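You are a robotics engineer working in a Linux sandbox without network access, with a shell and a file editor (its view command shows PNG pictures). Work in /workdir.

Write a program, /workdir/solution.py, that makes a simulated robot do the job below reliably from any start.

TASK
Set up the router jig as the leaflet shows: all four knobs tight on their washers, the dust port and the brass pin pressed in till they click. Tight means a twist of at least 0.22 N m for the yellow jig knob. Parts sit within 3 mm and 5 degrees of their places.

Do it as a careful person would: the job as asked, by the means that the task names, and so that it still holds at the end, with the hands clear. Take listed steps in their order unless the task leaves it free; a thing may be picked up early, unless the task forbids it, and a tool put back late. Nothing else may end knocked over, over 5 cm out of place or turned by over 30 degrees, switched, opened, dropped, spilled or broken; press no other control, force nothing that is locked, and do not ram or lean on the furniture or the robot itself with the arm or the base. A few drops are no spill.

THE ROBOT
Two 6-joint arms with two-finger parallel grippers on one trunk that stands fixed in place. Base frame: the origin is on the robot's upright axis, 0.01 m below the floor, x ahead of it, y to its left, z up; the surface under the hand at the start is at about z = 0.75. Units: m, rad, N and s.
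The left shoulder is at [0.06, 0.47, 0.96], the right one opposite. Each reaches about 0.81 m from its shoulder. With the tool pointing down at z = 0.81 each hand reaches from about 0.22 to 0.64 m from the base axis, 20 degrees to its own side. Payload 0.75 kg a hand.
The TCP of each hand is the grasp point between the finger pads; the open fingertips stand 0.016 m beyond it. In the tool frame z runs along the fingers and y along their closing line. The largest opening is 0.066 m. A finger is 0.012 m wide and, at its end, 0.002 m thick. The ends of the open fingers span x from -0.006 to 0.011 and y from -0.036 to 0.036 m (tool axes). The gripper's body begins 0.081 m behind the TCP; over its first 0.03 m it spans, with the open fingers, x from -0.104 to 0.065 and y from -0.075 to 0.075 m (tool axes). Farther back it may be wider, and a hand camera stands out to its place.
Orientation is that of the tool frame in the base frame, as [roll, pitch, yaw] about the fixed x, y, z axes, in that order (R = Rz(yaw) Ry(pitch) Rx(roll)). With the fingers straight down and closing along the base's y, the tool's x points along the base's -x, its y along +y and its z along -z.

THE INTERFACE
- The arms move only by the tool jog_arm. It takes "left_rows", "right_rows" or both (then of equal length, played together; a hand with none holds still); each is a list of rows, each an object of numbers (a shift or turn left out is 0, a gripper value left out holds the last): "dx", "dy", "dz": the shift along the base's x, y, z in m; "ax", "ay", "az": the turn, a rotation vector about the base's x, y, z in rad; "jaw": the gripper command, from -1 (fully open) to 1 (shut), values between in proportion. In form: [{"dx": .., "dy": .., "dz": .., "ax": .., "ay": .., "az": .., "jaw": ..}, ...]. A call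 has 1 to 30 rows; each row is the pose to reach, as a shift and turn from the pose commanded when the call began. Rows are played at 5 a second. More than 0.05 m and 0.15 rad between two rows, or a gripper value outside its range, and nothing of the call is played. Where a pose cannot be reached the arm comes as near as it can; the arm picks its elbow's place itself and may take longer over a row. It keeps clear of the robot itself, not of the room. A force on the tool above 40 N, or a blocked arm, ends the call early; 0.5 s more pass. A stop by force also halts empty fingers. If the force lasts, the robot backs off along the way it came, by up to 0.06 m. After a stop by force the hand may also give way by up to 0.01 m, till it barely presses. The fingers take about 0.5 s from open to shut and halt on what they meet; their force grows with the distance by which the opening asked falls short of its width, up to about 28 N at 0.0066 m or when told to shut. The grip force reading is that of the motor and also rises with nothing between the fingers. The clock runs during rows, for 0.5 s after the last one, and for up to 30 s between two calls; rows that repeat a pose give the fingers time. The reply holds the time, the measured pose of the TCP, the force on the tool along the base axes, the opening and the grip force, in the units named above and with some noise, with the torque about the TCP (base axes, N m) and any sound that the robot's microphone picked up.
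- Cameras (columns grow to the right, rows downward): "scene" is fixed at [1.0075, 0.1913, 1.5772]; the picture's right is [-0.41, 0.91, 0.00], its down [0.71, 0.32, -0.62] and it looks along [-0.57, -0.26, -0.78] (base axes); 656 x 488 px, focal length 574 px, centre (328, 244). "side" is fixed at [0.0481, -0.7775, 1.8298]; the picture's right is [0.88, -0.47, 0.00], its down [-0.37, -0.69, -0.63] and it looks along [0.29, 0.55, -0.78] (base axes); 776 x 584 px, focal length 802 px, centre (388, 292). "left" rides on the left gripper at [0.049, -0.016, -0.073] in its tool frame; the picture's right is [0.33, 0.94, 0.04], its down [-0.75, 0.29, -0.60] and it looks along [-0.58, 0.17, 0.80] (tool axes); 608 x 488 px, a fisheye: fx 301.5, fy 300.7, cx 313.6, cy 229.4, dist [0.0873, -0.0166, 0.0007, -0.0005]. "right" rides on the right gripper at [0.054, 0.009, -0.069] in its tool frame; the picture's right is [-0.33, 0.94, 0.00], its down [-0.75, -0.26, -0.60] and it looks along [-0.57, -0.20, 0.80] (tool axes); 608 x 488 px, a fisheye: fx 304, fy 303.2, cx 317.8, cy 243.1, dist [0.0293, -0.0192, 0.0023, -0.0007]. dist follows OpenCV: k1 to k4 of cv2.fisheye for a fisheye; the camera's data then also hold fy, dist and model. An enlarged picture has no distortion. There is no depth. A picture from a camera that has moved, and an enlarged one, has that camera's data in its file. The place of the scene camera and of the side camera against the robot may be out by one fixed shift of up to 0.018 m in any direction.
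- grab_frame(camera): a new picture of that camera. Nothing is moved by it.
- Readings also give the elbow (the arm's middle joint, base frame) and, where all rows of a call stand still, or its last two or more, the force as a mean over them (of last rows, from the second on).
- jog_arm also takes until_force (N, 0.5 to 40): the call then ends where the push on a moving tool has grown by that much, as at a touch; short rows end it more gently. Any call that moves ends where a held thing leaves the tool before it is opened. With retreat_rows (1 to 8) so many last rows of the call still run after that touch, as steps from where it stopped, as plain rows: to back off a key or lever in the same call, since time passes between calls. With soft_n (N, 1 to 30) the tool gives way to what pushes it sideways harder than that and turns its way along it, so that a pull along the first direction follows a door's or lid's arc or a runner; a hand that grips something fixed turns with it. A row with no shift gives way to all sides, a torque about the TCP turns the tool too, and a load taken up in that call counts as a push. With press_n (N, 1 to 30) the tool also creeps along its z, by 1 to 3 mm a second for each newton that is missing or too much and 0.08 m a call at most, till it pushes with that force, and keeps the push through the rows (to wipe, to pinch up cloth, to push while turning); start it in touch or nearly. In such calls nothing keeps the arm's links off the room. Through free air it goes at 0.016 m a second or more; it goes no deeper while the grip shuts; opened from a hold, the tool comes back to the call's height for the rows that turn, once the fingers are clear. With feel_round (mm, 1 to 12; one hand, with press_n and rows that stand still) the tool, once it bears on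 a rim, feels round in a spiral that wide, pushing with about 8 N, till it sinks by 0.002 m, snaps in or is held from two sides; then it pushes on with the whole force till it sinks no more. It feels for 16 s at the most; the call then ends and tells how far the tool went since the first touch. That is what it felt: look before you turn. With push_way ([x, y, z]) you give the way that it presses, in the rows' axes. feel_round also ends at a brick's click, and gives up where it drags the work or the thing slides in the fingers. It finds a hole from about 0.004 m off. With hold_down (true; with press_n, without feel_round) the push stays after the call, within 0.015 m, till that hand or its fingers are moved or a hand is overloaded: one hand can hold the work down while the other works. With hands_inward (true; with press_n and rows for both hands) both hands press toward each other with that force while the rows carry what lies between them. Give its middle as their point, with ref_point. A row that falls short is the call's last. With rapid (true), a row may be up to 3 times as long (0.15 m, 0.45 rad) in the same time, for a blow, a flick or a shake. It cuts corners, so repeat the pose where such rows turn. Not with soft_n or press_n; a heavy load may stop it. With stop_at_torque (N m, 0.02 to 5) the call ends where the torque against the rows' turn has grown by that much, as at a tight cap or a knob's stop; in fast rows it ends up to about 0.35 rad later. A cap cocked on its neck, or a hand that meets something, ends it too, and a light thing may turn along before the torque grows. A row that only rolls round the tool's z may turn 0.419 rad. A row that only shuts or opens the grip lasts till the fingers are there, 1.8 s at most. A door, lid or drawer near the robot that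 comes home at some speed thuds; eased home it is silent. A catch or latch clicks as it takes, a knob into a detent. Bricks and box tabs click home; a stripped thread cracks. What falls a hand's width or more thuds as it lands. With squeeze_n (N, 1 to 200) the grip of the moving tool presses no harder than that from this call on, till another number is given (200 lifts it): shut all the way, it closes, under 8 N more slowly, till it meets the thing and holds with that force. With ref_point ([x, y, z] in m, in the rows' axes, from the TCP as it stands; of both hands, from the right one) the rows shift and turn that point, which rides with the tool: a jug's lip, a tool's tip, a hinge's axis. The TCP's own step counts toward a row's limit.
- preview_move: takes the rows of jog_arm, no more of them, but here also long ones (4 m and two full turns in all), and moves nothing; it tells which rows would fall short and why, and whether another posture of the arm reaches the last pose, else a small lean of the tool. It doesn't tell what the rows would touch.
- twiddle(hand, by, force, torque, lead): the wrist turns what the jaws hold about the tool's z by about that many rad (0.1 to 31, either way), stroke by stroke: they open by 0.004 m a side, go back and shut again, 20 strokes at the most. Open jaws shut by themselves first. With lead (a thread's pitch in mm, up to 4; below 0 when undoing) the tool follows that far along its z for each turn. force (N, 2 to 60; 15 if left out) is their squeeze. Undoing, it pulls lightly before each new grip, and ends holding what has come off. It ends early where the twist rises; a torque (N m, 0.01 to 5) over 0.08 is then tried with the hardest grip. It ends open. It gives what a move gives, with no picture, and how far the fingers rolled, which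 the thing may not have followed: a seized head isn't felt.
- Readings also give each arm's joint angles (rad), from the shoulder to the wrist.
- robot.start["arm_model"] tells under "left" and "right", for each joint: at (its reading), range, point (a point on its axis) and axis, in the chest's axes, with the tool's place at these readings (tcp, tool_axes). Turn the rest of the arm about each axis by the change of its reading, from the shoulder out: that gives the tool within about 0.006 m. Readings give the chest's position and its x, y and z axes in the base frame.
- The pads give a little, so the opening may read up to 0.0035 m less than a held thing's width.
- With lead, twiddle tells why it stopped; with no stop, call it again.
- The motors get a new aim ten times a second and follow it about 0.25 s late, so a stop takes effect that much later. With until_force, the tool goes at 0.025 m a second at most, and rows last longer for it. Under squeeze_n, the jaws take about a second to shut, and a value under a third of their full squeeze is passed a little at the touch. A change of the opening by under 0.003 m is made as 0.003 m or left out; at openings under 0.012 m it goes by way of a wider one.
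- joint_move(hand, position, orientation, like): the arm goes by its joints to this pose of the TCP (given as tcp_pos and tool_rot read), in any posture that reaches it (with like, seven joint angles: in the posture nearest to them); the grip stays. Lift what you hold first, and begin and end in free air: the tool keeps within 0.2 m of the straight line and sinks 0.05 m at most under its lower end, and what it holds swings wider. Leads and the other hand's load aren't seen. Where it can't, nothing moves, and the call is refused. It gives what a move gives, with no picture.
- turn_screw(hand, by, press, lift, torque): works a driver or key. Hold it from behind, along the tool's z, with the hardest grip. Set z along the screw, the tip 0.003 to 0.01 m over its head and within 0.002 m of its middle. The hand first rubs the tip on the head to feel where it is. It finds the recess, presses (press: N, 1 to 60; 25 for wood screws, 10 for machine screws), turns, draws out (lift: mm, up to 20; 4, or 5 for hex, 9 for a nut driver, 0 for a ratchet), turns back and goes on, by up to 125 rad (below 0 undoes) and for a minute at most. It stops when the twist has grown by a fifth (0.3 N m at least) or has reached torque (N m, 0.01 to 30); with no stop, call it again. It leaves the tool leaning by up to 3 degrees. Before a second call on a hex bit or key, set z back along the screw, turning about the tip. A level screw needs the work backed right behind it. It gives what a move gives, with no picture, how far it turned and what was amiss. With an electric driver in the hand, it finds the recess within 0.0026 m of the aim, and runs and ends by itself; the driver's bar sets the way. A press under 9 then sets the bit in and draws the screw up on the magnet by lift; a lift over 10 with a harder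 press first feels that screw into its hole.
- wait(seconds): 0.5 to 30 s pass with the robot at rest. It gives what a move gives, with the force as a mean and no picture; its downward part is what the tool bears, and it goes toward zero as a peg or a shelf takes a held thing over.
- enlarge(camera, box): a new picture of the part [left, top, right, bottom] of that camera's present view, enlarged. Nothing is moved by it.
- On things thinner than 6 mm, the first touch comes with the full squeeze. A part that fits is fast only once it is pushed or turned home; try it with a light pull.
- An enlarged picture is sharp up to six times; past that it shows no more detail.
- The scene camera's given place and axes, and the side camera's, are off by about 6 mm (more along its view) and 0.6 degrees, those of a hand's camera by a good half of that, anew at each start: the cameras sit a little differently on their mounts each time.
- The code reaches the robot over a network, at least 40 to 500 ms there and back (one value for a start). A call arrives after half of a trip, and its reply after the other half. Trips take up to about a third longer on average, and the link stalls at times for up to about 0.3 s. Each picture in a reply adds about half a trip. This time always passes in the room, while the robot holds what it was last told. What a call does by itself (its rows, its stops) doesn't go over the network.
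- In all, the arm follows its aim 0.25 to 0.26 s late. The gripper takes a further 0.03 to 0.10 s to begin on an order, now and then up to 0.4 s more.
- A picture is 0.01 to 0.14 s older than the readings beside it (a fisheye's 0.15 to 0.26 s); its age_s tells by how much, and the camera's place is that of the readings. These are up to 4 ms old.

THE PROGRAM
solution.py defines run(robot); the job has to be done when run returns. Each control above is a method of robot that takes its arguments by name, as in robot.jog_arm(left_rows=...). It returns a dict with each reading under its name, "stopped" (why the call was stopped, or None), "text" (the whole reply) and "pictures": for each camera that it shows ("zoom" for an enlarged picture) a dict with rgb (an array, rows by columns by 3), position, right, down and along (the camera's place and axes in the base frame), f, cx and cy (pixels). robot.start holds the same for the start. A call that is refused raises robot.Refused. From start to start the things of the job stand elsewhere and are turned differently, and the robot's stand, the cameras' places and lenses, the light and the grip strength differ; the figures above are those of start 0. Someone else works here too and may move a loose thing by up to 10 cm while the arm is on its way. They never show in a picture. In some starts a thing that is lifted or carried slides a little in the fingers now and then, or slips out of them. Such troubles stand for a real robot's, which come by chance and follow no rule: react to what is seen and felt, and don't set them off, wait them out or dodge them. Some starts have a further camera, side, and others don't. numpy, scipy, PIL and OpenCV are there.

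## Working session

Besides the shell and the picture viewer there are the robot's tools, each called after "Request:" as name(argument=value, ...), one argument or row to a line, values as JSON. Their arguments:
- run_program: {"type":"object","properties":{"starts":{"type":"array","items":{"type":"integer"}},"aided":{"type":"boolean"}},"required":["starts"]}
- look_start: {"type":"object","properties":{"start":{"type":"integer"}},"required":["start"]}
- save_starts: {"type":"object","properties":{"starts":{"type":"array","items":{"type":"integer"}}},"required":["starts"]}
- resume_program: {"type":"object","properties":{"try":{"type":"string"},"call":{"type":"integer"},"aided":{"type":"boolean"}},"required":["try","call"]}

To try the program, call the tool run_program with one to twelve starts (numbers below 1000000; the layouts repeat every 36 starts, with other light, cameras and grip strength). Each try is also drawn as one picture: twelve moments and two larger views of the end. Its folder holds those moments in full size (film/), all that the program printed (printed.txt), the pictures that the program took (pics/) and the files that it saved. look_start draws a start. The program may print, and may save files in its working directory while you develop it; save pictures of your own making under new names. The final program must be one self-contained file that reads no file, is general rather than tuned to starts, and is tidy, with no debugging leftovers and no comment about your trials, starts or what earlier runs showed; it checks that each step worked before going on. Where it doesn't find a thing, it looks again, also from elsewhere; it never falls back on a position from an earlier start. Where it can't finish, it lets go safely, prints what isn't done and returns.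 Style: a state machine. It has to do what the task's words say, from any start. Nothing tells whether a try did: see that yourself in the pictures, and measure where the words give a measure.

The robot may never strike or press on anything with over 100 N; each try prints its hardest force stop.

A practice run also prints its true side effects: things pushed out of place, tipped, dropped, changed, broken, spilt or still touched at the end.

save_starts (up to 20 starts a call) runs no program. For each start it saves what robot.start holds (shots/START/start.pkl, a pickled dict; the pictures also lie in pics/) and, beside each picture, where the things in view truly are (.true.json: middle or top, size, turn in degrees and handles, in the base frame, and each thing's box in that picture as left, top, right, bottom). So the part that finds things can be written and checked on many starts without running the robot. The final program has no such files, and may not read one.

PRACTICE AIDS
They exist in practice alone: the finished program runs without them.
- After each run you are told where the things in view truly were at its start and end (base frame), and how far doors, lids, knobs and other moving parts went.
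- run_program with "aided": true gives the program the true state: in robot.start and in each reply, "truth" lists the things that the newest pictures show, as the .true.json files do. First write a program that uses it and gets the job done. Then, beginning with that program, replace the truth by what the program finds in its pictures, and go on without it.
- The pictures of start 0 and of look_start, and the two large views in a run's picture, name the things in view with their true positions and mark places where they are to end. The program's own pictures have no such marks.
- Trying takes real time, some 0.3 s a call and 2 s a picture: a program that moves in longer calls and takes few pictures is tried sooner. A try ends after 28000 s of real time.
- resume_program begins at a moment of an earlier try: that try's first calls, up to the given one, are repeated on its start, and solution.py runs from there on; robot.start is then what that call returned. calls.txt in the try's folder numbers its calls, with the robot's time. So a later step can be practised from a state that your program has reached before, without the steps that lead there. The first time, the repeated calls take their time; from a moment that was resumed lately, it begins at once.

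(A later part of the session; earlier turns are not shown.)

```bash
cd /workdir && wc -l src/*.py && ls exp runs | head -80
```

```text
   121 src/a_geom.py
   150 src/b_shapes.py
   226 src/c_parts.py
   204 src/d_vision.py
   102 src/d_w_find.py
    50 src/e_kin.py
   311 src/f_arm.py
   112 src/g_room.py
   113 src/h_site.py
   188 src/j_plan.py
   129 src/k_drag.py
   416 src/l_hands.py
   283 src/m_job.py
  2405 total
exp:
build.sh
dev.py
e1.py
e2.py
e3.py
e4.py
e5.py
e6.py
e7.py
ed.py
fitbase.py
fitfinger.py
fitparts.py
fr.py
head.py
ins.py
kin.py
kin2.py
lay.py
lay2.py
m.py
mk.sh
mock.py
skip.py
sum.py
x.py

runs:
003_start0
004_start0
005_start0
005_start11
006_start0
006_start11
006_start20
006_start9
007_start0
007_start5
008_start0
008_start26
008_start9
009_start9
010_start11
010_start3
010_start9
011_start9
012_start9
013_start11
013_start14
013_start3
013_start5
013_start6
013_start9
014_start11
014_start14
014_start3
014_start5
014_start6
014_start9
```

```bash
cd /workdir && cat src/j_plan.py
```

```text
# ---------------------------------------------------------------- choosing grasps and places

HOP = 6.0
MOST_LEAN = 58 * DEG
SKEWS = lattice((0, -10, 10, -20, 20), (0, -6, 6, -12, 12)) * DEG
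FINGER_GAPS = ((5.5 * MM, 4, 0.0), (4.0 * MM, 2, 1.5), (2.8 * MM, 0, 4.0))


def alike(T, sides):
    """The poses that differ from T only by a turn that leaves the part looking the same."""
    return T @ flat((0, 0, 0), np.arange(sides) * 2 * np.pi / sides)


def settled(kind, T):
    """A round part that lies on its side is turned so that its x points up."""
    if kind.sides == ROUND and abs(T[2, 2]) < 0.97:
        return T @ flat((0, 0, 0), heading(T[2, :2]))
    return T


def tool_costs(arm, tools, width, relief, rise=0.0):
    """How awkward each tool pose is, infinite where it can't be taken, and the opening to come with."""
    shape, tools = tools.shape[:-2], tools.reshape(-1, 4, 4)
    costs, openings = np.full(len(tools), np.inf), np.zeros(len(tools))
    wrists = lengths(tools[:, :3, 3] - tools[:, :3, 2] * WRIST - arm.chain.shoulder)
    index = np.flatnonzero((-tools[:, 2, 2] >= np.cos(MOST_LEAN)) & (np.abs(tools[:, 2, 1]) < 0.3) & (wrists < 0.61))
    q = arm.joints(np.array([tools[index], shifted(tools[index], EZ * (rise + 8 * MM))]))
    margin = np.minimum(q - LOWEST, HIGHEST - q).min((0, 2))
    index, q, margin = index[margin > 0], q[0, margin > 0], margin[margin > 0]
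    base = (1.5 * (1 - tools[index, 2, 2] ** 2) + 6 * np.abs(tools[index, 2, 1]) + 3 * np.exp(-margin / 0.07)
            + 0.1 * np.abs(q[:, 3]) + 0.05 * np.abs(q[:, 5]))
    for gap, wider, extra in FINGER_GAPS:
        opening = min(width + 2 * gap, WIDEST)
        todo = costs[index] > base + extra
        room = relief.room(tools[index[todo]], opening, wider=wider)
        cost = np.where(room > -2 * MM, base[todo] + extra + np.maximum(-room, 0) / MM, np.inf)
        better = cost < costs[index[todo]]
        costs[index[todo][better]], openings[index[todo][better]] = cost[better], opening
    return costs.reshape(shape), openings.reshape(shape)


def pressing(site, arms, spot, opening):
    """The arm, the tool's pose and the point of its tips with which to press on a spot, as upright as can be."""
    lean, yaw = lattice(np.array([0, -6, 6, -10, 10, -14, 14, -18, 18, -24, 24, -30, 30]) * DEG, np.arange(24) * 15 * DEG).T
    rotations = spin(EZ, yaw) @ spin(EY, lean) @ DOWN
    points = np.array([np.mean(TIP_EDGE), 0, TIP]) * MM + np.sign(rotations[:, 2, :1].round(3)) * EX * 4.5 * MM
    tools = pose(spot - (rotations @ points[..., None])[..., 0], rotations)
    costs = np.array([tool_costs(arm, shifted(tools, EZ * 8 * MM), opening, site.relief(), 0.005)[0] for arm in arms])
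    a, k = np.unravel_index((costs + 6 * np.abs(lean)).argmin(), costs.shape)
    if np.isinf(costs[a, k]):
        raise Setback("no arm can press there")
    return arms[a], tools[k], points[k]


@dataclass
class Move:
    """A grasp of one arm on a part, with the part's pose as it will be in the shut fingers."""
    cost: float
    arm: Arm
    T: np.ndarray
    grasp: np.ndarray
    opening: float
    width: float


class Planner:
    """Finds how a part gets to its seat, or out of the way, with as few put-downs as can be."""

    def __init__(self, site, arms, part, seat=None, keep_off=()):
        self.site, self.arms, self.part, self.seat, self.kind = site, arms, part, seat, part.kind
        self.keep_off = list(keep_off)
        self.relief = site.relief(without=[part])
        self.grasps, self.widths, self.extra = grasps_of(self.kind, site.scale)

    def costs(self, arm, tools, widths, rise=0.0):
        """The costs and the openings of tool poses in rows, with a width for each column."""
        costs, openings = np.zeros((2, *tools.shape[:-2]))
        for width in np.unique(widths):
            same = np.equal(widths, width)
            costs[..., same], openings[..., same] = tool_costs(arm, tools[..., same, :, :], width, self.relief, rise)
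        return costs, openings

    def table(self, arm, poses, rise=0.0):
        """The cost of each grasp on the part at the best one of each group of poses."""
        return self.costs(arm, poses[..., None, :, :] @ self.grasps, self.widths, rise)[0].min(-2) + self.extra

    @property
    def goals(self):
        """The part's poses in its seat, and how far above them it has to come."""
        return alike(self.site.goal(self.seat), ROUND if self.kind.sides > 1 else 1), self.seat.depth * self.site.unit

    def rests(self):
        """Free level places on the board or just before it, each as a group of equal poses, and their costs."""
        site, kind, shape = self.site, self.kind, self.site.shape(self.kind)
        upright, rest = kind.lies[0][2, 2] > 0.9, lying(shape, kind.lies[0], np.zeros(3))
        turns = 1 if upright and kind.sides > 1 else 24 if kind is FENCE else 12
        step = 0.015 if kind is FENCE else 0.025 if turns == 1 else 0.035
        x, y, yaw = lattice(np.arange(-0.39, 0.391, step), np.arange(-0.21, 0.22, step), np.arange(turns) / turns).T
        poses = site.board @ flat(np.c_[x, y, 0 * x] * site.scale, yaw * 2 * np.pi) @ rest
        probes = shape.points[::max(1, len(shape.points) // 80)]
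        core = apply(inv(site.board) @ poses, probes * (0.7 if kind is FENCE else 1.0))
        inside = (np.abs(core[..., :2]) < np.array([412, 157]) * site.unit).all((1, 2))
        before = (turns == 1) & (np.abs(y) > 0.19) & (poses[:, 0, 3] > 0.285) & (poses[:, 0, 3] < site.board[0, 3])
        poses = np.r_[poses[inside], shifted(poses[before], -EZ * BOARD_HEIGHT * site.unit)]
        points, banned = apply(poses, probes), Relief(0, self.keep_off)
        levels = np.repeat([site.board[2, 3], site.table], [inside.sum(), before.sum()])
        free = [(self.relief.height(points, gap).max(1) < levels + MM) & (banned.height(points, gap).max(1) == 0)
                for gap in (8, 24)]
        costs = 1.5 * ~free[1] + 2 * (levels == site.table) + 2 * lengths(poses[:, :2, 3] - self.part.T[:2, 3])
        chosen = np.random.default_rng(self.part.failures).permutation(np.flatnonzero(free[0]))[:500]
        return poses[chosen, None] @ alike(np.eye(4), ROUND // 2 if turns == 1 else 1), costs[chosen]

    def onward(self):
        """What is left to pay from each resting place, and from each arm's each grasp if it is put down."""
        poses, place_costs = self.rests
        if not len(poses):
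            return place_costs, [np.full(len(self.grasps), np.inf) for _ in self.arms]
        tables = [self.table(arm, poses) for arm in self.arms]
        direct = [self.table(arm, *self.goals) for arm in self.arms] if self.seat else None
        left, by_grasp = place_costs, direct
        for _ in range(3 if self.seat else 1):
            if self.seat:
                left = place_costs + HOP + np.min([(t + g).min(1) for t, g in zip(tables, by_grasp)], axis=0)
            via = [(table + left[:, None]).min(0) for table in tables]
            by_grasp = np.minimum(direct, via) if self.seat else via
        return left, via

    def skewed(self, poses, yaw, roll):
        """The grasps' tool poses with the line of the pinch turned and tilted, their widths and their costs."""
        tools = poses[:, None] @ self.grasps
        pads = apply(tools, PAD_CENTRE[None])[..., 0, :]
        frames = flat(pads, np.arctan2(tools[..., 1, 1], tools[..., 0, 1]))
        tools = frames @ pose(rotation=spin(EZ, yaw) @ spin(EY, roll)) @ np.linalg.inv(frames) @ tools
        top = apply(poses[0], self.site.shape(self.kind).corners)[:, 2].max()
        shallow = np.maximum(pads[..., 2] + self.widths / 2 * np.sin(abs(roll)) - top, 0) / MM
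        widths = self.widths / np.cos(yaw) + 0.016 * np.tan(abs(yaw))
        return tools, widths, self.extra + shallow ** 2 / 3 + 15 * (abs(yaw) + abs(roll))

    def picks(self, T):
        """The ways to take the part up from T, the best first."""
        poses = alike(settled(self.kind, T), self.kind.sides)
        rests = [self.table(arm, *self.goals) if self.seat else np.inf for arm in self.arms]
        moves = self.moves(poses, SKEWS[:1], rests)
        if not moves or moves[0].cost > HOP + 2:
            moves = self.moves(poses, SKEWS, [np.minimum(rest, via) for rest, via in zip(rests, self.onward[1])])
        return moves

    def moves(self, poses, skews, rests):
        moves = []
        for skew, (arm, rest) in itertools.product(skews, zip(self.arms, rests)):
            tools, widths, extra = self.skewed(poses, *skew)
            costs, openings = self.costs(arm, tools, widths)
            totals = costs + extra + rest + np.maximum(widths + 4 * MM - WIDEST, 0) / MM
            for v, g in zip(*np.unravel_index(np.argsort(totals, axis=None)[:20], totals.shape)):
                if np.isfinite(totals[v, g]):
                    grasp = inv(poses[v]) @ tools[v, g]
                    moves.append(Move(totals[v, g], arm, poses[v], grasp, openings[v, g], self.widths[g]))
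        return sorted(moves, key=lambda move: move.cost)

    def destination(self, arm, grasp, allow_seat=True):
        """Where to take the part that is held so: its pose, the opening to leave with, and whether it is the seat."""
        best, widths = (np.inf, None, None, False), [arm.width + 1.5 * MM]
        if self.seat and allow_seat:
            goals, rise = self.goals
            costs, openings = self.costs(arm, goals[:, None] @ grasp, widths, rise)
            best = (costs.min(), goals[costs.argmin()], openings.flat[costs.argmin()], True)
        if best[0] > HOP + 2 and len(self.rests[0]):
            poses = self.rests[0]
            costs, openings = self.costs(arm, poses[:, :, None] @ grasp, widths)
            costs = costs[..., 0] + np.minimum(self.onward[0], 60 + self.rests[1])[:, None]
            k = np.unravel_index(costs.argmin(), costs.shape)
            best = min(best, (costs[k], poses[k], openings[k][0], False), key=lambda option: option[0])
        return best[1:] if np.isfinite(best[0]) else None

    def dump(self, arm, grasp):
        """A pose in which to let go of a part that has turned in the fingers, and the opening for that."""
        shape, spots = self.site.shape(self.kind), [*self.rests[0][:60, 0, :2, 3], self.part.T[:2, 3]]
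        rotations = spin(EZ, np.arange(12) * 30 * DEG) @ DOWN @ grasp[:3, :3].T
        poses = np.concatenate([lying(shape, rotations, np.r_[spot, self.site.board[2, 3]]) for spot in spots])
        for height in (0, 0.005, 0.01, 0.02):
            costs, openings = self.costs(arm, shifted(poses, EZ * height)[:, None] @ grasp, [arm.width])
            if np.isfinite(costs.min()):
                return shifted(poses[costs.argmin()], EZ * height), openings.flat[costs.argmin()]
        raise Setback(f"there is no room to lay the {self.kind.name} down")
```

```bash
cd /workdir && cat src/m_job.py
```

```text
# ---------------------------------------------------------------- the job as a state machine

WORK_CENTRE = np.array([0.5, 0.0, 0.75])
PARTS = (PIN, FENCE, PORT, COMB, WASHER, KNOB)

State = enum.Enum("State", "CALIBRATE SEARCH CHOOSE PULL TAKE CARRY PRESS TIGHTEN CHECK RECOVER FINISH END")


class Job:
    """Each state has a method of its name that does one step, checks it and returns the next state."""

    def __init__(self, robot):
        self.robot = robot
        self.arms = [Arm(robot, "left"), Arm(robot, "right")]
        self.site = self.hands = None
        self.seat = self.planner = self.move = self.grips = None
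        self.last_seen = None
        self.stuck = []
        self.pulls = self.searches = self.setbacks = self.clicks_before = 0

    def run(self, state=State.CALIBRATE):
        for steps in itertools.count():
            try:
                state = getattr(self, state.name.lower())()
            except (Setback, self.robot.Refused) as trouble:
                print(f"Setback in {state.name}: {trouble}")
                state = State.RECOVER
            if state is State.END:
                return
            if steps > 320:
                state = State.FINISH

    @property
    def clicks(self):
        return sum(arm.clicks for arm in self.arms)

    @property
    def relief(self):
        return self.site.relief() if self.site else Relief(0.87, [PLATFORM] + backdrop(flat([0.61, 0, WORK_CENTRE[2]])))

    def calibrate(self):
        """Finds the base and the board, and by pictures of the base how each arm and camera truly stands."""
        calibration, relief, overviews = Calibration(self.arms), self.relief, []
        for arm in self.arms:
            park(arm, relief)
        for arm in self.arms:
            views, fingers = [], []
            for x, y in ((-0.06, 0.36), (0.0, 0.12), (-0.1, 0.0)):
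                face(arm, patch(WORK_CENTRE + [x, -y * arm.chain.side, 0], 0.15), 0.38, relief, self.setbacks)
                views.append(arm.look())
                fingers.append(arm.look(apply(arm.tool, np.concatenate(finger_shape(WIDEST).clouds[::2])), 0.01))
            calibration.see_fingers(arm, fingers)
            fit = find_base(views, WORK_CENTRE, calibration.scale)
            if fit.support < 0.7:
                raise Setback(f"the base doesn't show to the {arm.name} camera")
            base = flat(np.r_[fit.T[:2, 3], WORK_CENTRE[2] + BASE_HEIGHT * MM], heading(fit.T[:, 0]))
            shape = shape_of(BASE, calibration.scale)
            for tool in tour(arm, apply(base, shape.inner[::7]), relief, 10):
                travel(arm, tool, relief)
                calibration.see_base(arm.look(apply(base, shape.points), 0.035), base)
            park(arm, relief)
            overviews += views
        base = calibration.solve()
        overviews = [view.source[0].view(*view.source[1:]) for view in overviews]
        board = find_board(overviews, base, calibration.scale, shape.solids.at(base, 2 * MM))
        if board.support < 0.35:
            raise Setback("the parts board doesn't show")
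        self.site = Site(calibration.scale, board.T, base)
        self.hands = Hands(self.arms, self.site)
        return State.SEARCH

    def search(self):
        """Looks the table over, each time from elsewhere, till all parts are accounted for."""
        site = self.site
        for variety in range(3):
            across = (-0.1, 0.1) if variety != 1 else (-0.16, 0.0, 0.16)
            spots = list(apply(site.board, lattice(np.linspace(-0.36, 0.36, 4 + variety % 2), across, (0,))))
            if self.last_seen is None:
                spots.sort(key=lambda spot: spot[1])
            else:
                here = np.r_[self.last_seen[:2], site.board[2, 3]]
                spots = sorted(spots + [here], key=lambda spot: norm(spot - here))[:3 + 6 * variety]
            doubtful = []
            for spot in spots:
                if any(map(site.missing, PARTS)):
                    doubtful += self.hands.scan(spot, variety)
            for _, kind, T in sorted(doubtful, key=lambda sighting: -sighting[0])[:12]:
                if site.missing(kind):
                    self.hands.confirm(kind, T, variety)
            if not any(map(site.missing, PARTS)):
                return State.CHOOSE
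        self.last_seen = None
        self.searches += 1
        return State.CHOOSE

    def plan(self, parts, seat=None, keep_off=()):
        """Settles on the easiest way to take one of the parts to the seat, or out of the way."""
        options = []
        for part in parts:
            planner = Planner(self.site, self.arms, part, seat, keep_off)
            moves = planner.picks(part.T)
            if moves:
                move = moves[min(5 * max(part.failures - 1, 0), len(moves) - 1)]
                options.append((move.cost + 3 * part.failures, planner, move))
        if options:
            _, self.planner, self.move = min(options, key=lambda option: option[0])
        return bool(options)

    def draw_nearer(self, seats):
        """The next state on the way to having these seats within reach; None if there is no use in moving."""
        mover = Mover(self.site, self.arms, seats, self.stuck)
        pulls, parts = mover.plan() if self.pulls < 14 else ([], [])
        if parts and self.plan(parts, keep_off=mover.swept(pulls)):
            return State.TAKE
        if parts:
            self.stuck += parts
            return State.CHOOSE
        for length in range(len(pulls[0].places) if pulls else 0, 1, -1):
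            self.grips = mover.grips(pulls[0].seat, pulls[0].places[:length])
            if self.grips:
                return State.PULL
        return None

    def choose(self):
        """Decides what the next seat needs."""
        site = self.site
        todo = [seat for seat in site.seats if not seat.done]
        if not todo:
            return State.FINISH
        self.seat = seat = todo[0]
        if seat.part:
            return State.CHECK
        parts = [part for part in site.loose if part.kind is seat.kind]
        if not parts:
            return State.SEARCH if self.searches < 2 else State.FINISH
        urgent = [s for s in todo if s.kind in (PIN, FENCE)] or todo
        beyond = [overreach(site, self.arms, place_of(site.base), s) for s in ([seat] if seat.kind is PORT else urgent)]
        state = self.draw_nearer(urgent) if max(beyond) > 0.012 else None
        if state or self.plan(parts, seat):
            return state or State.TAKE
        for part in parts:
            middle = site.middle(part.kind, part.T)
            others = [(lengths(apply(p.T, site.shape(p.kind).points) - middle).min(), p) for p in site.loose if p is not part]
            for gap, other in sorted(others, key=lambda other: other[0]):
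                if gap < 0.1 and self.plan([other], keep_off=[ring(circle(0.11, middle[:2]), 1)]):
                    return State.TAKE
        state = self.draw_nearer(todo)
        if not state:
            site.loose.remove(parts[0])
            self.last_seen = parts[0].T[:3, 3]
            raise Setback(f"there is no way to bring the {seat.kind.name} to its place")
        return state

    def pull(self):
        self.pulls += 1
        self.hands.pull(*self.grips)
        return State.CHOOSE

    def take(self):
        part, move = self.planner.part, self.move
        middle = self.last_seen = self.site.middle(part.kind, part.T)
        part.failures += 1
        change = self.hands.approach(part, move)
        if part.failures < 4 and (norm((apply(change, middle) - middle)[:2]) > 7 * MM or norm(rotvec(change)) > 0.15):
            return State.CHOOSE
        self.hands.take(part, move, change)
        part.failures -= 1
        return State.CARRY

    def carry(self):
        """Takes the held part to its seat, or to a place from which it can be taken better."""
        hands, seat = self.hands, self.seat
        destination = self.planner.destination(hands.arm, hands.grasp)
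        if destination is None:
            raise Setback(f"there is no place for the {hands.part.kind.name}")
        T, opening, final = destination
        if not final:
            hands.put(T, opening)
            return State.CHOOSE
        self.clicks_before = self.clicks
        hands.insert(seat, T)
        seat.part = hands.release(opening)
        self.site.loose.remove(seat.part)
        hands.rise()
        return State.CHECK

    def press(self):
        self.hands.press(self.seat)
        self.seat.fast = True
        return State.CHECK

    def tighten(self):
        hands, seat = self.hands, self.seat
        top = self.site.goal(seat)[:3, 3] + EZ * 0.06
        hands.use(min(self.arms, key=lambda arm: norm(arm.chain.shoulder - top)))
        hands.go(pose(top, DOWN), KNOB_OPENING)
        for _ in range(14):
            seat.fast = hands.stroke(hands.regrip(seat))
            hands.arm.grip(KNOB_OPENING)
            if seat.fast:
                hands.rise()
                return State.CHECK
        raise Setback("the knob doesn't get tight")

    def check(self):
        """Looks whether the part sits in its place, and what it still needs."""
        hands, seat, kind = self.hands, self.seat, self.seat.kind
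        self.last_seen = self.site.goal(seat)[:3, 3]
        T = hands.inspect(seat)
        for variety in range(3):
            if T is None:
                face(hands.arm, apply(self.site.goal(seat), self.site.shape(kind).inner[::5]), 0.2, self.relief, variety)
                T = hands.inspect(seat)
        if T is None:
            seat.part, seat.fast = None, False
            raise Setback(f"the {kind.name} is not in its place")
        down = hands.offset(seat, T)[2] < (4.0 if kind.crown and self.clicks > self.clicks_before else 2.2) * MM
        fastening = State.PRESS if kind.crown else State.TIGHTEN if kind is KNOB else None
        if fastening and not seat.fast:
            return fastening
        if down:
            seat.done = True
            print(f"The {kind.name} is in its place.")
            return State.CHOOSE
        seat.fast = False
        if not fastening:
            self.site.loose.append(Part(kind, T))
            seat.part = None
        raise Setback(f"the {kind.name} is not down yet")

    def recover(self):
        """Gets clear after a setback, lays down what is held, and takes stock."""
        hands, seat = self.hands, self.seat
        self.setbacks += 1
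        if seat:
            seat.setbacks += 1
        if self.setbacks > (40 if hands else 3) or (seat and seat.setbacks > 12):
            return State.FINISH
        if not hands:
            return State.CALIBRATE
        if hands.part and hands.arm.width < 4 * MM:
            self.last_seen = hands.held_pose[:3, 3]
            self.site.loose.remove(hands.release(0.02))
        if hands.part:
            self.lay_down()
        else:
            hands.arm.grip(max(hands.arm.opening, hands.arm.width + 0.012))
            hands.rise(0.04)
        hands.find_base_again()
        return State.SEARCH

    def lay_down(self):
        """Sets the held part on the board: properly if that can be done, else as it lies in the fingers."""
        hands, part = self.hands, self.hands.part
        hands.lift()
        with contextlib.suppress(Setback):
            hands.see_held()
        part.failures += 1
        planner = Planner(self.site, self.arms, part, self.planner.seat)
        destination = planner.destination(hands.arm, hands.grasp, allow_seat=False)
        hands.put(*(destination[:2] if destination else planner.dump(hands.arm, hands.grasp)))
        if not destination:
            self.last_seen = part.T[:3, 3]
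            self.site.loose.remove(part)

    def finish(self):
        """Lets go of what is held, clears the hands away and tells what isn't done."""
        steps = [functools.partial(park, arm, self.relief) for arm in self.arms]
        if self.hands and self.hands.part:
            steps.insert(0, self.lay_down)
        for step in steps:
            try:
                step()
            except (Setback, self.robot.Refused) as trouble:
                print(f"Setback in FINISH: {trouble}")
        undone = [seat.kind.name for seat in (self.site.seats if self.site else seats_in_order()) if not seat.done]
        print("Not done: " + ", ".join(undone) if undone else "The jig is set up.")
        return State.END


def run(robot):
    Job(robot).run()
```

```bash
cd /workdir && cat src/l_hands.py
```

```text
# ---------------------------------------------------------------- looking round

SHOWN = CLEAR = 0.55
ON_TABLE = doubt([6 * MM, 6 * MM, 3 * MM], [0.08, 0.08, 0.15])
IN_HAND = doubt([1.0 * MM, 0.4 * MM, 1.0 * MM], [0.03, 0.06, 0.02])
LEVEL = doubt([5 * MM, 5 * MM, 2 * MM], [0.003, 0.003, 0.03])
ON_GUIDE = doubt([0.7 * MM, 0.7 * MM, 3 * MM], [0.04, 0.04, 0.15])
STEADY = doubt([1.5 * MM, 1.5 * MM, 0.7 * MM], [0.002, 0.002, 0.005])


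def park(arm, relief):
    travel(arm, pose(arm.chain.shoulder + [0.27, -0.04 * arm.chain.side, 0.1], DOWN), relief, opening=WIDEST)


def face(arm, targets, distance, relief, variety=0):
    """Takes the hand's camera to where it shows the targets; each variety gives another such place."""
    tools, shown = viewpoints(arm, targets, [distance], relief)
    if not len(tools):
        raise Setback(f"the {arm.name} camera can't get there")
    steepness = unit((tools @ arm.mount)[:, :3, 3] - targets.mean(0))[:, 2]
    costs = 0.15 * np.abs(arm.joints(tools) - arm.reading).max(1) - 6 * shown - 4 * steepness
    costs += np.random.default_rng(variety).random(len(costs)) * min(variety, 2)
    travel(arm, tools[costs.argmin()], relief, opening=WIDEST)


def patch(centre, half):
    return centre + lattice(*[np.linspace(-half, half, 5)] * 2, (0,))


def tour(arm, targets, relief, count):
    """Poses that show the targets from postures as unlike as can be, in a short order."""
    tools, shown = viewpoints(arm, targets, [0.2, 0.27, 0.35], relief)
    tools = tools[shown > 0.75 * shown.max(initial=0)]
    joints, chosen, order = arm.joints(tools) * [3, 3, 3, 1.5, 1.5, 1], [], []
    for _ in range(min(count, len(tools))):
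        chosen.append(np.min([lengths(joints - q) for q in [joints.mean(0), *joints[chosen]]], axis=0).argmax())
    while chosen:
        order.append(min(chosen, key=lambda k: norm(joints[k] - joints[order[-1]]) if order else joints[k, 5]))
        chosen.remove(order[-1])
    return tools[order]


class Eyes:
    """The working arm, what it holds, and what its camera tells of the site."""

    def __init__(self, arms, site):
        self.arms, self.site = arms, site
        self.arm = None
        self.part = self.grasp = self.planned_grasp = None
        self.base = site.base

    def use(self, arm):
        """Makes this the working arm; the other one goes out of its way."""
        if self.arm not in (None, arm):
            park(self.arm, self.site.relief())
        self.arm = arm

    def nearest_arm(self, point):
        return min(self.arms, key=lambda arm: norm(arm.chain.shoulder - point) - 0.04 * (arm is self.arm))

    @property
    def held_pose(self):
        return self.arm.tool @ inv(self.grasp)

    def in_the_way(self, without=()):
        """What may hide something from the working arm's camera."""
        solids = self.site.solids([*without, self.part])
        if self.part and self.part not in without:
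            solids += self.site.shape(self.part.kind).solids.at(self.held_pose, 1.5 * MM)
        return solids

    def turns(self, kind, T, angles):
        return [turned(T, spin(EZ, angle * DEG), self.site.middle(kind, T)) for angle in angles]

    def see(self, kind, guesses, radius, prior, without=(), view=None):
        """Where a part that is expected near one of the guesses is; None if it doesn't show there."""
        shape, hiding = self.site.shape(kind), self.in_the_way(without)
        view = view or self.arm.look(apply(guesses[0], shape.points), radius + 3 * MM)
        fit = match(shape, guesses, view, prior, radius, hiding)
        if kind is FENCE and not self.part:
            fit = best_of([fit, refine(shape, self.turns(kind, fit.T, [180])[0], [view], prior, 7, hiding)])
        return fit.T if fit.support > SHOWN and fit.points > 25 else None

    def see_held(self, view=None):
        """Measures how the part lies in the fingers, where it can slide and swivel but stays between them."""
        tool, kind = self.arm.tool, self.part.kind
        if self.arm.width < 4 * MM:
            raise Setback(f"the {kind.name} is no longer in the fingers")
        shape, hiding, pads = self.site.shape(kind), self.in_the_way([self.part]), apply(tool, PAD_CENTRE)
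        view = view or self.arm.look(apply(self.held_pose, shape.points), 0.012)
        across = self.planned_grasp[:3, 1]
        grasp = turned(self.grasp, rot_between(self.grasp[:3, 1], across), apply(self.grasp, PAD_CENTRE))
        expected = tool @ inv(shifted(grasp, across * (across @ (self.planned_grasp - grasp)[:3, 3])))
        to_pads = np.kron(np.eye(2), tool[:3, :3].T)
        to_pads[:3, 3:] = tool[:3, :3].T @ np.cross(np.eye(3), pads - expected[:3, 3]).T
        fit = Fit(expected)
        for axes, angles in (([EY], (0, 4, 9)), ([EY, EX, EZ, tool[2, :3]], (7, 15, 24)), ([EY], (36, 50, 70, 90))):
            guesses = [turned(expected, spin(tool[:3, :3] @ axis, side * angle * DEG), pads)
                       for axis in axes for angle in angles for side in (1, -1)]
            other = match(shape, guesses, view, to_pads.T @ IN_HAND @ to_pads, 8 * MM, hiding)
            fit = best_of([fit, other]) if other.points > max(0.5 * fit.points, 25) else fit
            if fit.support > SHOWN + 0.1:
                break
        if fit.support < SHOWN:
            raise Setback(f"the {kind.name} doesn't show in the fingers")
        self.grasp = inv(fit.T) @ tool
        if angle_between(self.grasp[:3, 1], across) > 4 * DEG:
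            self.planned_grasp = self.grasp

    def on_the_jig(self):
        return self.in_the_way([BASE] + [seat for seat in self.site.seats if seat.kind.sides == 1])

    def see_base(self, radius=0.01):
        """Measures the base anew, as the working arm has it now."""
        site = self.site
        view = self.arm.look(apply(site.base, site.shape(BASE).points), radius)
        guesses = self.turns(BASE, site.base, np.array([0, -1, 1, -2, 2, -3, 3]) * radius * 150)
        fit = match(site.jig(), guesses, view, LEVEL, radius, self.on_the_jig())
        if fit.support < SHOWN or fit.points < 25:
            raise Setback("the base is not where it was")
        self.base = refine(site.jig(), fit.T, [view], LEVEL, 7, self.on_the_jig()).T
        site.set_base(self.base)

    def find_base_again(self):
        targets = apply(self.site.base, self.site.shape(BASE).inner)
        self.use(self.nearest_arm(targets.mean(0)))
        for variety in range(3):
            face(self.arm, targets[::7], 0.3, self.site.relief(), variety)
            if variety:
                fit = find_base([self.arm.look()], self.site.base[:3, 3] - EZ * BASE_HEIGHT * MM, self.site.scale)
                if fit.support > 0.4:
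                    self.site.set_base(fit.T)
            try:
                return self.see_base(0.035)
            except Setback:
                continue
        raise Setback("the base can't be found")

    def gauge(self, seat):
        """Measures the held part and the jig around it in one picture; gives the part's offset from its seat."""
        view = self.arm.look(apply(self.held_pose, self.site.shape(seat.kind).points), 0.03)
        self.see_held(view)
        fit = refine(self.site.jig(), self.base, [view], STEADY, 20, self.on_the_jig())
        if fit.support > SHOWN:
            self.base = fit.T
            self.site.set_base(fit.T)
        return self.offset(seat, self.held_pose)

    def offset(self, seat, T):
        return apply(inv(self.base), T[:3, 3]) - np.array(seat.spot) * self.site.unit

    def inspect(self, seat):
        """The pose of the part on the seat's stud or in its hole; None if it doesn't show there."""
        site, kind = self.site, seat.kind
        self.see_base()
        shape, hiding = site.shape(kind), site.solids([seat], -0.5 * MM)
        view = self.arm.look(apply(site.goal(seat), shape.points), 0.014)
        turns = {KNOB: (0, 15, 30, 45), COMB: (0, -8, 8, -16, 16, -26, 26)}.get(kind, (0,))
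        tilts = [spin(level(way * DEG), 0.05 if kind is FENCE else 0.12) for way in range(0, 360, 60)]
        fit = Fit(self.base)
        for rotations in ([np.eye(3)], tilts):
            guesses = [self.base @ pose(np.add(seat.spot, EZ * height) * site.unit, rotation @ spin(EZ, turn * DEG))
                       for height in np.arange(0, seat.depth, 4) for turn in turns for rotation in rotations]
            starts = sorted((start for T in guesses for start in best_shifts(shape, T, view, MM, hiding, 1)),
                            key=lambda start: -start[0])
            fits = [refine(shape, T, [view], ON_GUIDE, 12, hiding) for _, T in starts[:5]]
            fit = best_of([fit] + [other for other in fits if norm(self.offset(seat, other.T)[:2]) < 2.5 * MM])
            if fit.support > 0.72:
                break
        return fit.T if fit.support > SHOWN and fit.points > 25 else None

    def identify(self, kind, T):
        """Takes a close look at what may be a part; gives how clearly it is one, and its pose."""
        site, shape = self.site, self.site.shape(kind)
        view, hiding = self.arm.look(apply(T, shape.points), 0.018), self.in_the_way()
        spot = np.r_[site.middle(kind, T)[:2], site.board[2, 3]]
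        fit = Fit(T)
        for lie in kind.lies:
            span = 360 // kind.sides if abs(lie[2, 2]) > 0.99 else 360
            guesses = (self.turns(kind, T, (0, -3, 3, 180, 177, 183)) if kind.sides == 1
                       else lying(shape, spin(EZ, np.arange(0, span, 15) * DEG) @ lie, spot))
            fit = best_of([fit, locate(shape, guesses, view, ON_TABLE, 0.014, hiding, tries=5)])
            if fit.weakest > 0.6:
                break
        fit = best_of([refine(shape, T, [view], ON_TABLE, 12, hiding) for T in self.turns(kind, fit.T, (0, 180))])
        inner = apply(fit.T, shape.inner)
        share = np.mean(view.sees(inner) & ~hiding.hide(view.eye, inner))
        T, height = site.grounded(kind, fit.T, view.eye)
        fair = fit.support > 0.5 and tint_match(kind, shape, fit.T, view, hiding) > 0.3 and abs(height) < 0.012
        return fit.weakest * min(share / 0.8, 1) * fair, T

    def scan(self, spot, variety):
        """Looks for the missing parts around a spot of the table; gives the sightings that are in doubt."""
        site, doubtful = self.site, []
        self.use(self.nearest_arm(spot))
        face(self.arm, patch(spot, 0.13), 0.34, site.relief(), variety)
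        view = self.arm.look(patch(spot, 0.2))
        for kind in filter(site.missing, (FENCE, COMB, KNOB, WASHER, PORT, PIN)):
            for score, T in candidates(kind, site.shape(kind), view, spot, 0.19, kind.lies[:1 + 3 * variety],
                                       site.missing(kind) + 1 + variety, site.odds(variety)):
                if site.missing(kind) and score > 0.12 / (1 + variety / 2):
                    clearness, T = self.identify(kind, T)
                    if clearness > CLEAR:
                        site.add(kind, T)
                    elif clearness > CLEAR / 2:
                        doubtful.append((clearness, kind, T))
        return doubtful

    def confirm(self, kind, T, variety):
        """Looks at a doubtful sighting from nearer by."""
        site, middle = self.site, self.site.middle(kind, T)
        self.use(self.nearest_arm(middle))
        face(self.arm, apply(T, site.shape(kind).inner[::5]), 0.26, site.relief(), variety)
        clearness, T = self.identify(kind, T)
        if clearness > CLEAR - 0.04 - 0.04 * variety and norm(site.middle(kind, T) - middle) < 0.012:
            site.add(kind, T)


# ---------------------------------------------------------------- handling the parts

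HOVER = 0.03
LEAD = 1.25 * MM
SNUG, TIGHT = 0.2, 0.44
KNOB_OPENING = 0.058
PUSHES = (3, 7, 11, 14, 17, 20, 23, 26, 29, 32, 35)


class Hands(Eyes):
    """What the arms can do on the site."""

    def go(self, goal, opening=None):
        load = apply(inv(self.grasp), self.site.shape(self.part.kind).points) if self.part else None
        travel(self.arm, goal, self.site.relief(without=[self.part]), load, opening)

    def rise(self, height=HOVER):
        self.arm.glide(raised(self.arm, self.arm.tool, height), 7 * MM)

    def lower_to(self, goal):
        arm = self.arm
        arm.glide(shifted(goal, EZ * 12 * MM))
        arm.trim(shifted(goal, EZ * 12 * MM), PAD_CENTRE, 1.0 * MM, 3)
        arm.glide(goal, 4 * MM)
        arm.trim(goal, PAD_CENTRE, 0.8 * MM, 4)

    def approach(self, part, move):
        """Goes over the part and looks at it; gives how it has to be moved from the plan to where it is seen."""
        self.use(move.arm)
        self.go(raised(move.arm, move.T @ move.grasp, HOVER), move.opening)
        T = self.see(part.kind, self.turns(part.kind, part.T, (0, -12, 12, -25, 25)), 0.012, ON_TABLE, [part])
        if T is None:
            self.site.loose.remove(part)
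            raise Setback(f"the {part.kind.name} is not where it was")
        change, part.T = T @ inv(part.T), self.site.grounded(part.kind, T, T[:3, 3] + EZ, [part])[0]
        return change

    def take(self, part, move, change):
        arm = self.arm
        self.lower_to(change @ move.T @ move.grasp)
        arm.grip(0)
        if not -5.5 * MM < arm.width - move.width < 7 * MM:
            arm.grip(move.opening)
            raise Setback(f"the fingers missed the {part.kind.name}")
        self.part, self.grasp, self.planned_grasp = part, inv(change @ move.T) @ arm.tool, move.grasp
        self.lift()
        self.see_held()

    def lift(self):
        """Raises the held part clear of all that is around it, and gently off a stud that it is on."""
        points = apply(self.held_pose, self.site.shape(self.part.kind).points)
        height = self.site.relief([self.part]).height(points, 2).max() - points[:, 2].min()
        top = self.arm.tool[2, 3] + max(HOVER, height + 0.012)
        if height > 0 and self.site.is_on_guide(self.part.kind, self.held_pose):
            self.arm.ease(shifted(self.arm.tool, EZ * height))
        self.rise(top - self.arm.tool[2, 3])

    def release(self, opening):
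        part, self.part.T = self.part, self.held_pose
        self.arm.grip(opening)
        self.part = None
        return part

    def put(self, T, opening, hover=0.02):
        """Sets the held part down on the board."""
        self.go(raised(self.arm, T @ self.grasp, hover))
        if self.arm.sink(shifted(T @ self.grasp, -EZ * 2 * MM)) > 0.04:
            raise Setback(f"something is under the {self.part.kind.name}")
        self.arm.relax()
        part = self.release(opening)
        part.T = shifted(T, (part.T - T)[:3, 3] * [1, 1, 0])
        self.rise()

    def insert(self, seat, goal):
        """Brings the held part onto its guide, and down it as far as it slides."""
        arm, site = self.arm, self.site
        on_base, depth = inv(site.base) @ goal, seat.depth * site.unit
        tip = EZ * site.shape(seat.kind).corners[:, 2].min()

        def over(height, aside=0):
            return shifted(self.base @ on_base @ self.grasp, EZ * height + aside)

        self.go(raised(arm, goal @ self.grasp, depth + 0.018))
        self.see_held()
        self.see_base()
        for attempt in range(8):
            aside = level(2.4 * attempt) * (attempt > 1) * (0.7 + 0.15 * attempt) * MM
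            arm.glide(over(depth + (7 if attempt else 11) * MM), 4 * MM)
            self.gauge(seat)
            arm.trim(over(depth + 3.5 * MM, aside), apply(inv(self.grasp), tip), 0.6 * MM, 8)
            arm.ease(over(depth - 6 * MM, aside))
            offset = self.gauge(seat)
            if offset[2] < depth - 2.8 * MM and norm(offset[:2]) < 3.5 * MM:
                break
        else:
            raise Setback(f"the {seat.kind.name} doesn't go onto its place")
        if seat.kind in (FENCE, COMB, WASHER):
            with contextlib.suppress(Setback):
                self.slide_down(seat, over)

    def slide_down(self, seat, over):
        """Eases the held part down its stud; where it catches, lifts and levels it and goes on."""
        for _ in range(6):
            self.arm.ease(over(-1.5 * MM))
            height = self.gauge(seat)[2]
            if height < (4.5 if seat.kind is WASHER else 1.5) * MM:
                return
            self.arm.glide(over(height + 4 * MM), 2 * MM)
            self.gauge(seat)
            self.arm.trim(over(height + 3 * MM), PAD_CENTRE, 0.7 * MM, 2)

    def press(self, seat):
        """Presses with the fingertips on a part that stands in its hole, keeping it upright, till it clicks."""
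        site = self.site
        top, opening = EZ * seat.kind.crown[0] * site.unit, seat.kind.crown[1] * site.unit
        arm, goal, point = pressing(site, self.arms, apply(site.goal(seat), top + EZ * 6 * MM), opening)
        self.use(arm)
        self.go(raised(arm, goal, 0.018), 0.04)
        T = self.inspect(seat)
        if T is None:
            raise Setback(f"the {seat.kind.name} doesn't show in its hole")
        spot = apply(self.base, np.array(seat.spot) * site.unit + top + self.offset(seat, T) * EZ)
        line = shifted(goal, spot - apply(goal, point))
        arm.glide(shifted(line, EZ * 5 * MM), 3 * MM, opening)
        arm.trim(shifted(line, EZ * 4 * MM), point, 0.7 * MM, 8)
        arm.glide(line, 2 * MM)
        clicks, since = arm.clicks, 0
        with contextlib.suppress(Setback):
            for force in np.repeat(PUSHES, 2):
                arm.push(line, point, force)
                drift = (apply(arm.tool, point) - spot) * [1, 1, 0]
                line, since = shifted(line, -0.7 * drift), since + (arm.clicks > clicks)
                if since > 3 or norm(drift) > 6 * MM:
                    break
        arm.relax()
        arm.glide(raised(arm, arm.tool, 0.02), 4 * MM)
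        arm.grip(0.04)

    def regrip(self, seat):
        """Takes the knob on its stud with the wrist wound back; gives how far it is from its washer."""
        arm = self.arm
        grasp = pinches(EZ * 11 * self.site.unit, np.eye(3), [0.0], on_axis=True)[0]
        arm.roll(LOWEST[5] + 0.5 - arm.wound, 0.4)
        T = self.inspect(seat)
        if T is None:
            raise Setback("the knob doesn't show on its stud")
        tools = alike(flat(apply(T, EZ * 0.012) - EZ * 0.012, heading(T[:, 0])), 6) @ grasp
        wound = arm.chain.side * arm.joints(tools)[:, 5]
        goal = tools[np.where(wound > LOWEST[5], wound, np.inf).argmin()]
        arm.glide(goal, 4 * MM)
        arm.anchor()
        arm.trim(goal, PAD_CENTRE * [0, 1, 1], 0.6 * MM, 6)
        arm.grip(0)
        if not -4 * MM < arm.width - KNOB.grips[0].width * self.site.unit < 2 * MM:
            raise Setback("the fingers missed the knob")
        return self.offset(seat, T)[2]

    def stroke(self, gap):
        """Turns the gripped knob as far as the wrist goes, slowly near the washer; tells whether it got tight."""
        arm = self.arm
        arm.glide(shifted(arm.tool, -EZ * 2 * MM))
        free, running = (gap - 1.3 * MM) / LEAD * 2 * np.pi, True
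        while running and arm.wound < HIGHEST[5] - 0.3:
            angle, pace, growth = (free, 0.25, TIGHT) if free > 1 else (2.0, 0.07, SNUG)
            angle = min(angle, HIGHEST[5] - 0.2 - arm.wound)
            running, free = arm.roll(angle, pace, stop_at_torque=growth) and arm.twist < SNUG, free - angle
        return not running and self.tighten()

    def tighten(self):
        """Turns on in small steps till the knob bears the full twist, or the base gives way to nearly that."""
        arm, twists = self.arm, []
        while len(twists) < 24 and arm.wound < HIGHEST[5] + 0.1:
            arm.roll(0.005 + 0.05 * max(TIGHT - arm.twist, 0), 0.01)
            twists.append(arm.twist)
            if sum(twist > TIGHT for twist in twists) > 1 or sum(twist > 0.8 * TIGHT for twist in twists) > 8:
                arm.relax()
                return True
        arm.relax()
        return False

    def pull(self, arm, tools):
        """Draws the base along by a stud."""
        self.use(arm)
        on_base = inv(self.site.base) @ tools
        self.go(raised(arm, tools[0], 0.045), 0.025)
        self.see_base()
        self.lower_to(self.base @ on_base[0])
        arm.grip(0)
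        if not 3 * MM < arm.width < 12 * MM:
            raise Setback("the fingers missed the stud")
        grasp = inv(self.site.base) @ arm.tool
        arm.haul(self.site.base @ on_base[1:] @ inv(on_base[0]) @ grasp)
        self.site.set_base(arm.tool @ inv(grasp))
        arm.grip(0.025)
        self.rise(0.045)
        self.find_base_again()
```

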